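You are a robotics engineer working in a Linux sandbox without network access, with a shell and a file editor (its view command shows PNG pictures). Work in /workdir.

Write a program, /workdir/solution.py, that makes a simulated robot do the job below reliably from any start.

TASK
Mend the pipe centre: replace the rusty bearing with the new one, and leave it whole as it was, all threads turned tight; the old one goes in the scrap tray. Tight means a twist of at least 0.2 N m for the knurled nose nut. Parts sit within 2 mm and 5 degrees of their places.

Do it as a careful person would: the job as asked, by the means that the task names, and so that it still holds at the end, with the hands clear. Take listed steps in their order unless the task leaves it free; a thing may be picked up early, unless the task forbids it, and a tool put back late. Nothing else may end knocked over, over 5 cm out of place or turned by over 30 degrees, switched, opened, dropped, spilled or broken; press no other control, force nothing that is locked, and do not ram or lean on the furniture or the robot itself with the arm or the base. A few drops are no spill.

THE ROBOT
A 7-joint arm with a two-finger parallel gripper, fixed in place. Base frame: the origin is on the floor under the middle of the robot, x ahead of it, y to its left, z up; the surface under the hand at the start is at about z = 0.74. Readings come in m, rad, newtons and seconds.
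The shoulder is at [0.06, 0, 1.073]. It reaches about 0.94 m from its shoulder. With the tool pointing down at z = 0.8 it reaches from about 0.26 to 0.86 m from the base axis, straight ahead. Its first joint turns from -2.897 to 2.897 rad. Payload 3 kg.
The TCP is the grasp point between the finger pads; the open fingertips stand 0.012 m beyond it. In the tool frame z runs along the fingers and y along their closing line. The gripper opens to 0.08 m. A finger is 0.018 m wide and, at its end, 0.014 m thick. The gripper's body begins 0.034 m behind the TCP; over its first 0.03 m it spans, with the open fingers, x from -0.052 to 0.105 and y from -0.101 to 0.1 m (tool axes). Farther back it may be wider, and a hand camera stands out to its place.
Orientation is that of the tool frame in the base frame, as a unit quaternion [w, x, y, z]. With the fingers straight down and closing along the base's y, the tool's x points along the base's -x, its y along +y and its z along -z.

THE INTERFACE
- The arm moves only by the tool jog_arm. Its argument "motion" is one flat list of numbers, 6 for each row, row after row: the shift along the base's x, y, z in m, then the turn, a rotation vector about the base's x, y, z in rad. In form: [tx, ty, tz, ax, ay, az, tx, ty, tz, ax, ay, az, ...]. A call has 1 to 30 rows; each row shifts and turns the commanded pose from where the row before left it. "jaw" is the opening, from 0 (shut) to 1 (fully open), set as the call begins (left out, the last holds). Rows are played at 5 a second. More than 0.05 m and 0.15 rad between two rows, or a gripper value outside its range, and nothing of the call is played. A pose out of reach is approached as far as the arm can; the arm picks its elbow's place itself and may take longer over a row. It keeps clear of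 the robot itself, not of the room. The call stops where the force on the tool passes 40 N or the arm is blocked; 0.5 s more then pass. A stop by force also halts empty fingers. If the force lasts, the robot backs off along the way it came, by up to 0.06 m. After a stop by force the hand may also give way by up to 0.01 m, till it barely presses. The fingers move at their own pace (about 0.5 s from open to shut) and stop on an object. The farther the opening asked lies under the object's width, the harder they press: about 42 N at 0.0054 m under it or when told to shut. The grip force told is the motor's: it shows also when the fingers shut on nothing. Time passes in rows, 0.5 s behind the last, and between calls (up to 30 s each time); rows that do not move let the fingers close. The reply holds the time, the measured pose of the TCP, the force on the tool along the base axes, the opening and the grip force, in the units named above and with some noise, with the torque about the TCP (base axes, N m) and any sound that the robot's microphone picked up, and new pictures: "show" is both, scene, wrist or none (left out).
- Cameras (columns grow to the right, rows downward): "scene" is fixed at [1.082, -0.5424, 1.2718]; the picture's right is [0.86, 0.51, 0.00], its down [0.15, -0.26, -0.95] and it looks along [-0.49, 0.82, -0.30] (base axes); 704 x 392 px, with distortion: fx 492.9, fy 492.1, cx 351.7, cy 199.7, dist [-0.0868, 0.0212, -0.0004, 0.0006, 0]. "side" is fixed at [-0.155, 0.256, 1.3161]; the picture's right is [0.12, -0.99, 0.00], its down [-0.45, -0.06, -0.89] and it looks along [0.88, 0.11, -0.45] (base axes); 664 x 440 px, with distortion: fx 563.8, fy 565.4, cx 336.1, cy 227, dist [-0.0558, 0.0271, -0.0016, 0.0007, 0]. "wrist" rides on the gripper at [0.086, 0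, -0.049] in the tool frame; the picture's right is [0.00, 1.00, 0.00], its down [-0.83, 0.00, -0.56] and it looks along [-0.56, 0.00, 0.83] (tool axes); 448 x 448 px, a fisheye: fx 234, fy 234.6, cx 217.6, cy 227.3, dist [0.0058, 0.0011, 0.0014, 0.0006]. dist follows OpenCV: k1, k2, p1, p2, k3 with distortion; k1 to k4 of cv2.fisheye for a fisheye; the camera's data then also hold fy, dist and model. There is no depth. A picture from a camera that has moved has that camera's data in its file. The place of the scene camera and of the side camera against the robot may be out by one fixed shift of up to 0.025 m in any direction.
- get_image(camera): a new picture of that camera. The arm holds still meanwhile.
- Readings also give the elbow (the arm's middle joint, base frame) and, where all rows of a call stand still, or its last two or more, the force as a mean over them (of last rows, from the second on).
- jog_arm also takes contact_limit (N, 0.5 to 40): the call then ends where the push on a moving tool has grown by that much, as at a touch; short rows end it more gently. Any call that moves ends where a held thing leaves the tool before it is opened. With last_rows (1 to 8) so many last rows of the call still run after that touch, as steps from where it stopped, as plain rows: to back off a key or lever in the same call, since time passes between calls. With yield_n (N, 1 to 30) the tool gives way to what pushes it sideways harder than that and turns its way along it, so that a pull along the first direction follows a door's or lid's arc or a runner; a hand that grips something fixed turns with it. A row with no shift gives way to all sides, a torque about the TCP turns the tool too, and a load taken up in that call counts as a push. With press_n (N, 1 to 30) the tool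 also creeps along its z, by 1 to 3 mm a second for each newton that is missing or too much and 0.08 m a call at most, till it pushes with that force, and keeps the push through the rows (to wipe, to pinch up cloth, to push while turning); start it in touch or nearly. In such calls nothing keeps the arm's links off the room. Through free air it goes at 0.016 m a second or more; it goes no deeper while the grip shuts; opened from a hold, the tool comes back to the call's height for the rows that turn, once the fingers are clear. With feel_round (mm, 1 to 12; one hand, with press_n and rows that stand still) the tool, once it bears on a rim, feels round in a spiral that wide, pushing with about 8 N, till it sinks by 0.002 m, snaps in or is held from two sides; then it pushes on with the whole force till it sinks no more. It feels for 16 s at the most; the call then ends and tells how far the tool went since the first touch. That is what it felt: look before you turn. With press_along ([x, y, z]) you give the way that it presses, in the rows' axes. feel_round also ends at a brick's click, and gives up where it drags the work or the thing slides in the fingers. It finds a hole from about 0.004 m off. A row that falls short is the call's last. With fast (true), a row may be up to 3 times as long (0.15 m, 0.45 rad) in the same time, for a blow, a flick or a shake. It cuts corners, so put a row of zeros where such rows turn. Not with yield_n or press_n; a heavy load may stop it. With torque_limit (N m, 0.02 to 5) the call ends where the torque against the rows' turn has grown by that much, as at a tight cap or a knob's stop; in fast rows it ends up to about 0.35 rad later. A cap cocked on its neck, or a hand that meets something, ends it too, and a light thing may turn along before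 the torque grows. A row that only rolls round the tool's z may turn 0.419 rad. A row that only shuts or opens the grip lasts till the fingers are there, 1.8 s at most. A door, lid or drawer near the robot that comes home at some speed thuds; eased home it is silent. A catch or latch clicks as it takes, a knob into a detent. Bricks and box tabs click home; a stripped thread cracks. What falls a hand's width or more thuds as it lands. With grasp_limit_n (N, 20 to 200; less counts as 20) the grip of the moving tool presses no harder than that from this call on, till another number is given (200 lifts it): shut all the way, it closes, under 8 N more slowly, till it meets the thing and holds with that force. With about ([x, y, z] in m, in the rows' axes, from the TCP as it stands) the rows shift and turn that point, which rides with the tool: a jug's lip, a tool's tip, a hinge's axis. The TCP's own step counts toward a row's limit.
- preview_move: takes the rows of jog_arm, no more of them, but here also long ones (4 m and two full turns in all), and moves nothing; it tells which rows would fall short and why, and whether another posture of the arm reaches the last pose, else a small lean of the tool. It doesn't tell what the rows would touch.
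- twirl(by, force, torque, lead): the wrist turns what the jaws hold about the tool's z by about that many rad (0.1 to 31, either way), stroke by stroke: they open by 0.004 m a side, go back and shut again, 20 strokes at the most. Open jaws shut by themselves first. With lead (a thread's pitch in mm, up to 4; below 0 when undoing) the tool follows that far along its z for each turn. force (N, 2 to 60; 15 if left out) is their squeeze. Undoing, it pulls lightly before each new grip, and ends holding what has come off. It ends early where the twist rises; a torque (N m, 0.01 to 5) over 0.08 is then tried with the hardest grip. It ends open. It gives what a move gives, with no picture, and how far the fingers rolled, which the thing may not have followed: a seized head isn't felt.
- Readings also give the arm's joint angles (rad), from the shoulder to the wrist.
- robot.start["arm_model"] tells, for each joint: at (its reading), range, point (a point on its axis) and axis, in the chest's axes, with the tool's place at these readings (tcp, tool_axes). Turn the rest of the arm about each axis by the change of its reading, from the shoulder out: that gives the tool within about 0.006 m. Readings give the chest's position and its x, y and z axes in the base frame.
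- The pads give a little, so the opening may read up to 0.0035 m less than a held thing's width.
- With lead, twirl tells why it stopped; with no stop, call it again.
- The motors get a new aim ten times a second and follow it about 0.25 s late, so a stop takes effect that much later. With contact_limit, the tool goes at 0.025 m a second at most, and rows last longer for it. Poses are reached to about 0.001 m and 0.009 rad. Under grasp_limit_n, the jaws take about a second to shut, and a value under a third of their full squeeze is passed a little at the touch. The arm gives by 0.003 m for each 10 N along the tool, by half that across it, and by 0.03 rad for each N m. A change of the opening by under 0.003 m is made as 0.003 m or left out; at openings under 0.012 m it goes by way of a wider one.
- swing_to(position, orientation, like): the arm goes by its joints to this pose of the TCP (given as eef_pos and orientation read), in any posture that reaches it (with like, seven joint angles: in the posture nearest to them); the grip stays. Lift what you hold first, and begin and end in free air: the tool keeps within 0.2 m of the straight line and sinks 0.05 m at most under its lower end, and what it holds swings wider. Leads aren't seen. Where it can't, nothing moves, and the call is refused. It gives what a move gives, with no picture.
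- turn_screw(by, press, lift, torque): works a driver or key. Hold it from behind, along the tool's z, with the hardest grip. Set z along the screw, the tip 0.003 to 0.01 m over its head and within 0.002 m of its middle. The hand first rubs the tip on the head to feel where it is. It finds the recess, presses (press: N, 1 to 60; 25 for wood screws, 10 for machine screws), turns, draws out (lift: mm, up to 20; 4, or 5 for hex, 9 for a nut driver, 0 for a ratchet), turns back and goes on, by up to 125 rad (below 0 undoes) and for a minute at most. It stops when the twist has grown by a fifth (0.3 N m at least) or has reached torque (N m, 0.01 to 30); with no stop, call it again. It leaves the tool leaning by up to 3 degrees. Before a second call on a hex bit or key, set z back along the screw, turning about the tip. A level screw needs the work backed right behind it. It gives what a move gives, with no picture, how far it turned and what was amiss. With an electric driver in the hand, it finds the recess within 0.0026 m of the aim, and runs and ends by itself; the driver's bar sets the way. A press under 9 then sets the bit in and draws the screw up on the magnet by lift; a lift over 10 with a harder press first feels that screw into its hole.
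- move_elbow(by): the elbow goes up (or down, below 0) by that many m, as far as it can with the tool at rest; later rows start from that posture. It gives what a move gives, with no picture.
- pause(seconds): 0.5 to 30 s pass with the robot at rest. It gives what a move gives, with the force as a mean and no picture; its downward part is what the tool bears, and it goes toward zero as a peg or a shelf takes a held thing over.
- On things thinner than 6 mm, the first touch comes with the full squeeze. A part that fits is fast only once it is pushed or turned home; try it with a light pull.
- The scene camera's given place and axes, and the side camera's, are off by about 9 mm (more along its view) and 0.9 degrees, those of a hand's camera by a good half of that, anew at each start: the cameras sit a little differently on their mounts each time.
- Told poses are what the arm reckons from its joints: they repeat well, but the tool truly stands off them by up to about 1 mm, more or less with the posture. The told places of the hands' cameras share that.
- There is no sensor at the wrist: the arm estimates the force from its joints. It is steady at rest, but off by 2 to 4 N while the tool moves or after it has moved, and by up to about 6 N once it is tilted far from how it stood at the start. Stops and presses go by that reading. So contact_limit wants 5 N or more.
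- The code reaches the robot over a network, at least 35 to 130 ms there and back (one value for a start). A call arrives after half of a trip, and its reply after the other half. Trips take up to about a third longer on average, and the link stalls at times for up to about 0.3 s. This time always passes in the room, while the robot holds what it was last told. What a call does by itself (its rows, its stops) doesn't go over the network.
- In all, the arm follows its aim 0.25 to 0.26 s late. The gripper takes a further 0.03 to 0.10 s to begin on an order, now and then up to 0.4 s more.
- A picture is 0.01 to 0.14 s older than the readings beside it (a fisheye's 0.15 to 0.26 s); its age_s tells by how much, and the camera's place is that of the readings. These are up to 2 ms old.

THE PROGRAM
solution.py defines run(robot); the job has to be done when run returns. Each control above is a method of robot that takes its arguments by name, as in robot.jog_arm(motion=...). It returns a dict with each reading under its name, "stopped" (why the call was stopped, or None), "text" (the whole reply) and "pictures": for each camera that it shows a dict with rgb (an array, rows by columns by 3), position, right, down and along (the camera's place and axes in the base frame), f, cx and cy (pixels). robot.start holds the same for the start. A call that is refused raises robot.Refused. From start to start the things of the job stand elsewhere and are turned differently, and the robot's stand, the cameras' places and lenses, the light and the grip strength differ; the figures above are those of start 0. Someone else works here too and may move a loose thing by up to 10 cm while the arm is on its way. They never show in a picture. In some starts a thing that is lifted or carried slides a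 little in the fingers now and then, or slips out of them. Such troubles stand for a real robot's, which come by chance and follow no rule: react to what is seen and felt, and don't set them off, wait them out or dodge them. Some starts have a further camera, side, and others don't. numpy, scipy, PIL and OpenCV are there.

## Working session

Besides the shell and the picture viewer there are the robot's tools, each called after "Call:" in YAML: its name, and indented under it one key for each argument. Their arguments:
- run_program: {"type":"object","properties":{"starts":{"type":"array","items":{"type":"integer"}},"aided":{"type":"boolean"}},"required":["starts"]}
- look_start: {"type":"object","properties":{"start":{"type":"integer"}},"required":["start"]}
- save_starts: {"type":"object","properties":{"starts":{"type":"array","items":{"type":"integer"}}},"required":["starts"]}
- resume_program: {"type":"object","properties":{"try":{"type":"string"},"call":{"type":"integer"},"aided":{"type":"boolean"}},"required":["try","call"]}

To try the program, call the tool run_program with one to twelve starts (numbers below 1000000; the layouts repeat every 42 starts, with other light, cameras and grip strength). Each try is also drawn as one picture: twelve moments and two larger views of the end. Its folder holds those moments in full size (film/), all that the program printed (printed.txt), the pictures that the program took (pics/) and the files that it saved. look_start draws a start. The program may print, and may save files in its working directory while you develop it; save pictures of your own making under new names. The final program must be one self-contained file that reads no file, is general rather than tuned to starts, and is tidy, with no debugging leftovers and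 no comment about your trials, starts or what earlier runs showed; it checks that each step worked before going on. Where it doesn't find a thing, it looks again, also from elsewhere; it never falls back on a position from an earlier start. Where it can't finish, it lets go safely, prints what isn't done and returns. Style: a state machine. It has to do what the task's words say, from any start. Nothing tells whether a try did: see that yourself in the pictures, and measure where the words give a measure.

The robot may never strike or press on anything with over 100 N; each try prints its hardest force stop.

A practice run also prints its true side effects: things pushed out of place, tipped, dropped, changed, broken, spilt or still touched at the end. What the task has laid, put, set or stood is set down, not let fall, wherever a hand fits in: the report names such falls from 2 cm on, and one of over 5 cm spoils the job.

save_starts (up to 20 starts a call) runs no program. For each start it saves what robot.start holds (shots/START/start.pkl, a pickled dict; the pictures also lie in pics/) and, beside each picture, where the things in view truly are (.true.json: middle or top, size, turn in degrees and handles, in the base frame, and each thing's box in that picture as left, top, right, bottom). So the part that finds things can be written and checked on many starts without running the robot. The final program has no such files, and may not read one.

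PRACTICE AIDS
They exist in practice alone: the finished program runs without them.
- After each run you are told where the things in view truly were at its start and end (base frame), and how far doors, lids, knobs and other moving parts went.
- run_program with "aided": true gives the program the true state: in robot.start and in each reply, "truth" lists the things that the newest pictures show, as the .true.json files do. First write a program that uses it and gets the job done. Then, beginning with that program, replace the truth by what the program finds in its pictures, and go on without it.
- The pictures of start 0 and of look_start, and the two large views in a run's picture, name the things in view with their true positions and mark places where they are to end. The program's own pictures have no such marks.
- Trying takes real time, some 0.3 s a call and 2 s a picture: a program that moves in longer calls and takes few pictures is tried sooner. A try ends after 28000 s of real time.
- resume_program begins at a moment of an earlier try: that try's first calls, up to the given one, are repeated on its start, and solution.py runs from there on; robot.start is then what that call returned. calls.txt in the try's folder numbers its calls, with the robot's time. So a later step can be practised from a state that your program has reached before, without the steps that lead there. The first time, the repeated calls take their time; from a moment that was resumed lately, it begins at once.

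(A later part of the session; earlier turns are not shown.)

Call:
run_program:
  starts: [264,295,320,372,418,427,500,611,733,850,987,70001]

```text
start 264: the program ran to its end; ended at 849 s after 617 calls; force stops 1, the hardest at 40 N; side effects: none; picture: runs/033_start264/film.png
truly, at the start (base frame, m): new bearing middle [0.237, 0.82, 0.746], turned 52.0 degrees; centre cone middle [0.417, 0.559, 0.802], turned -45.0 degrees; retaining collar middle [0.417, 0.559, 0.828], turned -45.0 degrees; knurled nose nut middle [0.417, 0.559, 0.838], turned -45.0 degrees; centre scrap top [0.554, 0.355, 0.744], turned -10.0 degrees; scrap tray middle [0.554, 0.355, 0.752], turned -10.0 degrees
truly, at the end (base frame, m): new bearing middle [0.418, 0.559, 0.79], turned 67.0 degrees; centre cone middle [0.418, 0.559, 0.802], turned -105.0 degrees; retaining collar middle [0.418, 0.559, 0.828], turned -62.0 degrees; knurled nose nut middle [0.417, 0.559, 0.838], turned -84.0 degrees; rusty bearing middle [0.553, 0.364, 0.75], turned -81.0 degrees; centre scrap top [0.554, 0.355, 0.744], turned -10.0 degrees; leaflet middle [0.558, 0.791, 0.873], turned -50.0 degrees; scrap tray middle [0.554, 0.355, 0.752], turned -10.0 degrees
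fetch, new bearing: it slipped out of the fingers
The nose nut holds against 0.29 N m.
Done: the pipe centre is mended.

start 295: the program ran to its end; ended at 791 s after 585 calls; force stops 0; side effects: none; picture: runs/033_start295/film.png
truly, at the start (base frame, m): new bearing middle [0.439, 0.795, 0.746], turned -98.0 degrees; centre cone middle [0.488, 0.488, 0.802], turned -45.0 degrees; retaining collar middle [0.488, 0.488, 0.828], turned -45.0 degrees; knurled nose nut middle [0.488, 0.488, 0.838], turned -45.0 degrees; centre scrap top [0.663, 0.34, 0.744], turned -6.0 degrees
truly, at the end (base frame, m): new bearing middle [0.488, 0.488, 0.79], turned -113.0 degrees; centre cone middle [0.488, 0.488, 0.802], turned -45.0 degrees; retaining collar middle [0.488, 0.487, 0.828], turned -94.0 degrees; knurled nose nut middle [0.488, 0.488, 0.838], turned -111.0 degrees; rusty bearing middle [0.659, 0.345, 0.75], turned -108.0 degrees; centre scrap top [0.663, 0.34, 0.744], turned -6.0 degrees; leaflet middle [0.706, 0.589, 0.873], turned -47.0 degrees; scrap tray middle [0.663, 0.34, 0.752], turned -6.0 degrees
The nose nut holds against 0.26 N m.
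Done: the pipe centre is mended.

start 320: the program ran to its end; ended at 780 s after 563 calls; force stops 0; side effects: none; picture: runs/033_start320/film.png
truly, at the start (base frame, m): new bearing middle [0.365, 0.66, 0.746], turned -169.0 degrees; centre cone middle [0.629, 0.558, 0.802], turned -45.0 degrees; retaining collar middle [0.629, 0.558, 0.828], turned -45.0 degrees; knurled nose nut middle [0.629, 0.558, 0.838], turned -45.0 degrees; centre scrap top [0.763, 0.3, 0.744], turned -62.0 degrees; scrap tray middle [0.763, 0.3, 0.752], turned -62.0 degrees
truly, at the end (base frame, m): new bearing middle [0.63, 0.558, 0.79], turned -175.0 degrees; centre cone middle [0.63, 0.558, 0.802], turned -45.0 degrees; retaining collar middle [0.629, 0.559, 0.828], turned -48.0 degrees; knurled nose nut middle [0.629, 0.558, 0.838], turned -37.0 degrees; rusty bearing middle [0.762, 0.303, 0.75], turned -171.0 degrees; centre scrap top [0.763, 0.3, 0.744], turned -62.0 degrees; leaflet middle [0.842, 0.695, 0.873], turned -47.0 degrees; scrap tray middle [0.763, 0.3, 0.752], turned -62.0 degrees
The nose nut holds against 0.29 N m.
Done: the pipe centre is mended.

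start 372: the program ran to its end; ended at 817 s after 587 calls; force stops 0; side effects: none; picture: runs/033_start372/film.png
truly, at the start (base frame, m): new bearing middle [0.666, 0.561, 0.746], turned -54.0 degrees; centre cone middle [0.594, 0.523, 0.802], turned -45.0 degrees; retaining collar middle [0.594, 0.523, 0.828], turned -45.0 degrees; knurled nose nut middle [0.594, 0.523, 0.838], turned -45.0 degrees; centre scrap top [0.735, 0.303, 0.744], turned -30.0 degrees
truly, at the end (base frame, m): new bearing middle [0.594, 0.523, 0.79], turned -158.0 degrees; centre cone middle [0.594, 0.523, 0.802], turned -75.0 degrees; retaining collar middle [0.594, 0.522, 0.828], turned -48.0 degrees; knurled nose nut middle [0.594, 0.523, 0.838], turned -128.0 degrees; rusty bearing middle [0.736, 0.312, 0.75], turned -125.0 degrees; centre scrap top [0.735, 0.303, 0.744], turned -30.0 degrees; leaflet middle [0.839, 0.675, 0.873], turned -64.0 degrees; scrap tray middle [0.735, 0.303, 0.752], turned -30.0 degrees
The nose nut holds against 0.37 N m.
Done: the pipe centre is mended.

start 418: the program ran to its end; ended at 808 s after 579 calls; force stops 0; side effects: none; picture: runs/033_start418/film.png
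truly, at the start (base frame, m): new bearing middle [0.624, 0.616, 0.746], turned 163.0 degrees; centre cone middle [0.559, 0.558, 0.802], turned -45.0 degrees; retaining collar middle [0.559, 0.558, 0.828], turned -45.0 degrees; knurled nose nut middle [0.559, 0.558, 0.838], turned -45.0 degrees; centre scrap top [0.733, 0.27, 0.744], turned -75.0 degrees
truly, at the end (base frame, m): new bearing middle [0.559, 0.559, 0.79], turned 179.0 degrees; centre cone middle [0.559, 0.559, 0.802], turned -49.0 degrees; retaining collar middle [0.558, 0.559, 0.828], turned -34.0 degrees; knurled nose nut middle [0.559, 0.558, 0.838], turned 144.0 degrees; rusty bearing middle [0.727, 0.273, 0.75], turned -163.0 degrees; centre scrap top [0.733, 0.27, 0.744], turned -75.0 degrees; leaflet middle [0.799, 0.645, 0.873], turned -46.0 degrees; scrap tray middle [0.733, 0.27, 0.752], turned -75.0 degrees
The nose nut holds against 0.28 N m.
Done: the pipe centre is mended.

start 427: the program ran to its end; ended at 794 s after 583 calls; force stops 0; side effects: none; picture: runs/033_start427/film.png
truly, at the start (base frame, m): new bearing middle [0.533, 0.395, 0.746], turned 76.0 degrees; centre cone middle [0.573, 0.502, 0.802], turned 135.0 degrees; retaining collar middle [0.573, 0.502, 0.828], turned 135.0 degrees; knurled nose nut middle [0.573, 0.502, 0.838], turned 135.0 degrees; centre scrap top [0.288, 0.718, 0.744], turned 143.0 degrees; shim case middle [0.007, 0.573, 0.757], turned 129.0 degrees
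truly, at the end (base frame, m): new bearing middle [0.573, 0.502, 0.79], turned -39.0 degrees; centre cone middle [0.573, 0.502, 0.802], turned 120.0 degrees; retaining collar middle [0.573, 0.502, 0.828], turned 117.0 degrees; knurled nose nut middle [0.573, 0.502, 0.838], turned 81.0 degrees; rusty bearing middle [0.287, 0.717, 0.75], turned 73.0 degrees; centre scrap top [0.288, 0.718, 0.744], turned 143.0 degrees; leaflet middle [0.428, 0.264, 0.873], turned 140.0 degrees; scrap tray middle [0.288, 0.718, 0.752], turned 143.0 degrees
The nose nut holds against 0.21 N m.
Done: the pipe centre is mended.

start 500: the program ran to its end; ended at 785 s after 568 calls; force stops 0; side effects: none; picture: runs/033_start500/film.png
truly, at the start (base frame, m): new bearing middle [0.432, 0.366, 0.746], turned -135.0 degrees; centre cone middle [0.453, 0.523, 0.802], turned -45.0 degrees; retaining collar middle [0.453, 0.523, 0.828], turned -45.0 degrees; knurled nose nut middle [0.453, 0.523, 0.838], turned -45.0 degrees; centre scrap top [0.705, 0.443, 0.744], turned -11.0 degrees
truly, at the end (base frame, m): new bearing middle [0.453, 0.523, 0.79], turned -107.0 degrees; centre cone middle [0.452, 0.523, 0.802], turned -60.0 degrees; retaining collar middle [0.453, 0.523, 0.828], turned -63.0 degrees; knurled nose nut middle [0.453, 0.523, 0.838], turned 141.0 degrees; rusty bearing middle [0.7, 0.439, 0.75], turned -123.0 degrees; centre scrap top [0.705, 0.443, 0.744], turned -11.0 degrees; leaflet middle [0.536, 0.737, 0.873], turned -43.0 degrees; scrap tray middle [0.705, 0.443, 0.752], turned -11.0 degrees
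fetch, small bearing: the jaws shut to 0 mm, which is not the small bearing
The nose nut holds against 0.21 N m.
Done: the pipe centre is mended.

start 611: the program ran to its end; ended at 788 s after 585 calls; force stops 0; side effects: none; picture: runs/033_start611/film.png
truly, at the start (base frame, m): new bearing middle [0.372, 0.503, 0.746], turned 103.0 degrees; centre cone middle [0.523, 0.452, 0.802], turned -45.0 degrees; retaining collar middle [0.523, 0.452, 0.828], turned -45.0 degrees; knurled nose nut middle [0.523, 0.452, 0.838], turned -45.0 degrees; centre scrap top [0.665, 0.244, 0.744], turned -55.0 degrees; scrap tray middle [0.665, 0.244, 0.752], turned -55.0 degrees; leaflet middle [0.736, 0.513, 0.873], turned -49.0 degrees
truly, at the end (base frame, m): new bearing middle [0.524, 0.453, 0.79], turned 104.0 degrees; centre cone middle [0.523, 0.453, 0.802], turned -75.0 degrees; retaining collar middle [0.523, 0.453, 0.828], turned -78.0 degrees; knurled nose nut middle [0.523, 0.452, 0.838], turned -51.0 degrees; rusty bearing middle [0.671, 0.248, 0.75], turned -36.0 degrees; centre scrap top [0.665, 0.244, 0.744], turned -55.0 degrees; leaflet middle [0.736, 0.513, 0.873], turned -49.0 degrees; scrap tray middle [0.665, 0.244, 0.752], turned -55.0 degrees
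park, spacer: it slipped out of the fingers
fetch, small bearing: the jaws shut to 0 mm, which is not the small bearing
The nose nut holds against 0.29 N m.
Done: the pipe centre is mended.

start 733: the program ran to its end; ended at 764 s after 563 calls; force stops 0; side effects: none; picture: runs/033_start733/film.png
truly, at the start (base frame, m): new bearing middle [0.718, 0.21, 0.746], turned 135.0 degrees; centre cone middle [0.64, 0.1, 0.802], turned -90.0 degrees; retaining collar middle [0.64, 0.1, 0.828], turned -90.0 degrees; knurled nose nut middle [0.64, 0.1, 0.838], turned -90.0 degrees; centre scrap top [0.517, -0.174, 0.744], turned -124.0 degrees; scrap tray middle [0.517, -0.174, 0.752], turned -124.0 degrees
truly, at the end (base frame, m): new bearing middle [0.64, 0.1, 0.79], turned 142.0 degrees; centre cone middle [0.64, 0.1, 0.802], turned -75.0 degrees; retaining collar middle [0.64, 0.1, 0.828], turned -124.0 degrees; knurled nose nut middle [0.64, 0.1, 0.838], turned -132.0 degrees; rusty bearing middle [0.518, -0.168, 0.75], turned -76.0 degrees; centre scrap top [0.517, -0.174, 0.744], turned -124.0 degrees; leaflet middle [0.912, 0.083, 0.873], turned -81.0 degrees; scrap tray middle [0.517, -0.174, 0.752], turned -124.0 degrees
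The nose nut holds against 0.35 N m.
Done: the pipe centre is mended.

start 850: the program ran to its end; ended at 786 s after 559 calls; force stops 0; side effects: none; picture: runs/033_start850/film.png
truly, at the start (base frame, m): new bearing middle [0.638, 0.398, 0.746], turned 111.0 degrees; centre cone middle [0.573, 0.502, 0.802], turned 135.0 degrees; retaining collar middle [0.573, 0.502, 0.828], turned 135.0 degrees; knurled nose nut middle [0.573, 0.502, 0.838], turned 135.0 degrees; centre scrap top [0.276, 0.618, 0.744], turned 151.0 degrees; leaflet middle [0.46, 0.296, 0.873], turned 123.0 degrees; spindle grease tub middle [0.658, -0.078, 0.775], turned -135.0 degrees
truly, at the end (base frame, m): new bearing middle [0.573, 0.502, 0.79], turned 106.0 degrees; centre cone middle [0.573, 0.502, 0.802], turned 120.0 degrees; retaining collar middle [0.572, 0.502, 0.828], turned 147.0 degrees; knurled nose nut middle [0.573, 0.502, 0.838], turned 21.0 degrees; rusty bearing middle [0.275, 0.62, 0.75], turned 101.0 degrees; centre scrap top [0.276, 0.618, 0.744], turned 151.0 degrees; leaflet middle [0.46, 0.296, 0.873], turned 123.0 degrees; scrap tray middle [0.276, 0.618, 0.752], turned 151.0 degrees
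The nose nut holds against 0.30 N m.
Done: the pipe centre is mended.

start 987: the program ran to its end; ended at 1044 s after 716 calls; force stops 0; side effects: none; picture: runs/033_start987/film.png
truly, at the start (base frame, m): new bearing middle [0.348, 0.601, 0.746], turned -83.0 degrees; centre cone middle [0.453, 0.523, 0.802], turned -45.0 degrees; retaining collar middle [0.453, 0.523, 0.828], turned -45.0 degrees; knurled nose nut middle [0.453, 0.523, 0.838], turned -45.0 degrees; centre scrap top [0.584, 0.306, 0.744], turned -28.0 degrees
truly, at the end (base frame, m): new bearing middle [0.453, 0.523, 0.79], turned -80.0 degrees; centre cone middle [0.453, 0.523, 0.802], turned -30.0 degrees; retaining collar middle [0.453, 0.524, 0.828], turned -63.0 degrees; knurled nose nut middle [0.453, 0.523, 0.838], turned -41.0 degrees; rusty bearing middle [0.582, 0.311, 0.75], turned -136.0 degrees; centre scrap top [0.585, 0.305, 0.744], turned -28.0 degrees; leaflet middle [0.661, 0.663, 0.873], turned -46.0 degrees; scrap tray middle [0.585, 0.305, 0.752], turned -28.0 degrees
lift_off, cone: it slipped out of the fingers
scrap, rusty bearing: it slipped out of the fingers
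fetch, spacer: it slipped out of the fingers
fetch, spacer: it slipped out of the fingers
fetch, spacer: it slipped out of the fingers
The nose nut holds against 0.29 N m.
Done: the pipe centre is mended.

start 70001: the program ran to its end; ended at 807 s after 566 calls; force stops 0; side effects: none; picture: runs/033_start70001/film.png
truly, at the start (base frame, m): new bearing middle [0.375, 0.59, 0.746], turned 173.0 degrees; centre cone middle [0.523, 0.523, 0.802], turned -45.0 degrees; retaining collar middle [0.523, 0.523, 0.828], turned -45.0 degrees; knurled nose nut middle [0.523, 0.523, 0.838], turned -45.0 degrees; centre scrap top [0.587, 0.306, 0.744], turned -29.0 degrees
truly, at the end (base frame, m): new bearing middle [0.524, 0.523, 0.79], turned 175.0 degrees; centre cone middle [0.523, 0.523, 0.802], turned -91.0 degrees; retaining collar middle [0.524, 0.523, 0.828], turned -94.0 degrees; knurled nose nut middle [0.523, 0.523, 0.838], turned 125.0 degrees; rusty bearing middle [0.586, 0.307, 0.75], turned -107.0 degrees; centre scrap top [0.587, 0.306, 0.744], turned -29.0 degrees; leaflet middle [0.649, 0.765, 0.873], turned -31.0 degrees; scrap tray middle [0.587, 0.306, 0.752], turned -29.0 degrees
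The nose nut holds against 0.25 N m.
Done: the pipe centre is mended.
```

View /workdir/runs/033_start987/film.png

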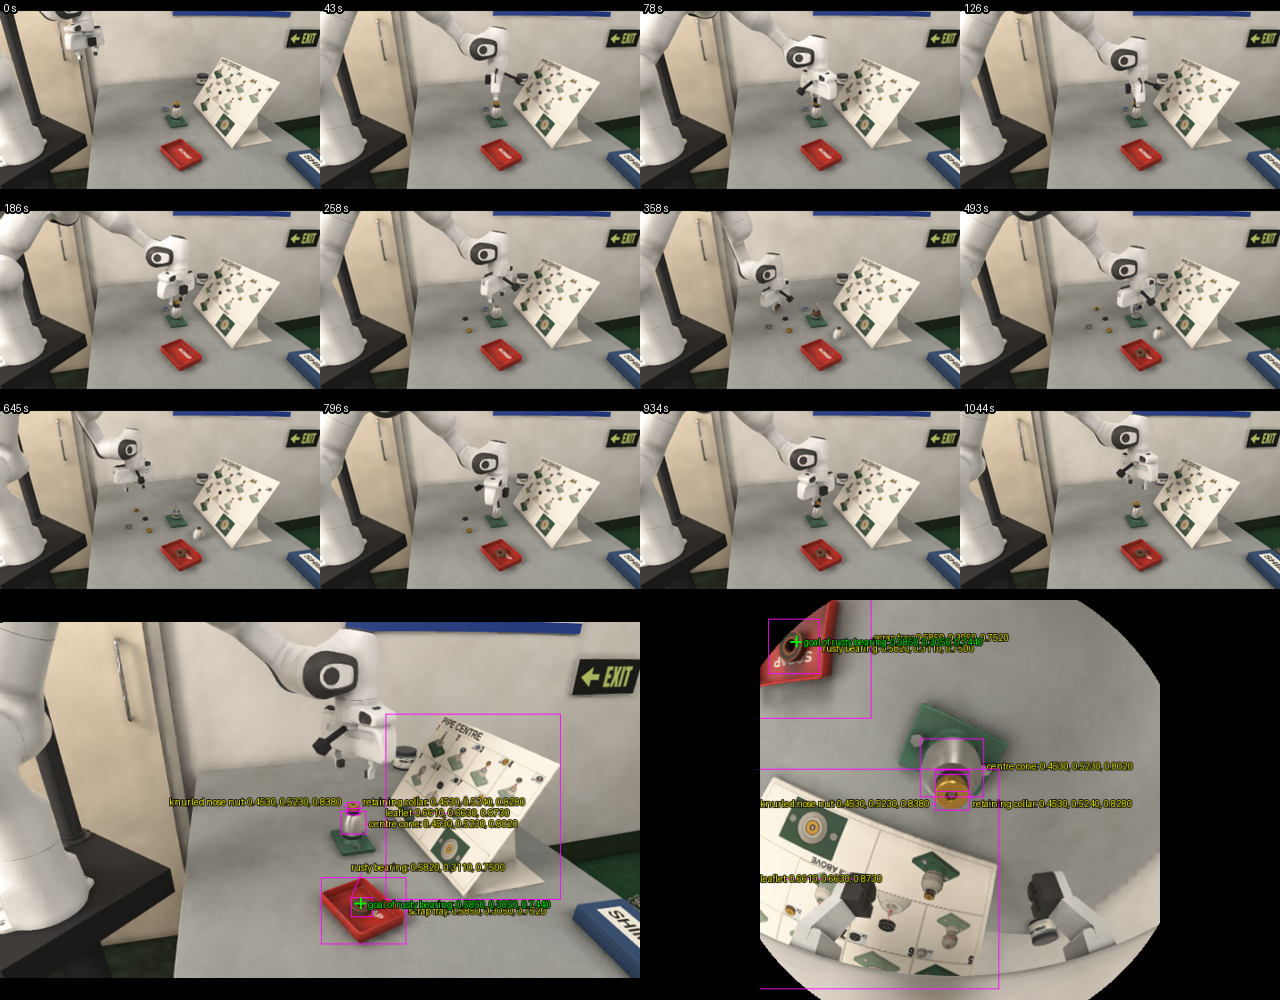

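```bash
cd /workdir; md5sum solution.py runs/033_start987/solution.py; ls runs/033_start987 runs/033_start987/film; head -3 runs/033_start987/calls.txt | cut -c1-250; grep -n -i 'left the tool' runs/033_start987/calls.txt | cut -c1-200
```

```text
47b297a35753d4fc25320f7b5be2ac67  solution.py
47b297a35753d4fc25320f7b5be2ac67  runs/033_start987/solution.py
runs/033_start987:
calls.txt
film
film.png
pics
printed.txt
solution.py

runs/033_start987/film:
00_0s.png
01_43s.png
02_78s.png
03_126s.png
04_186s.png
05_258s.png
06_358s.png
07_493s.png
08_645s.png
09_796s.png
10_934s.png
11_1044s.png
1 0.8 s jog_arm
2 2.0 s jog_arm
3 5.3 s jog_arm
```

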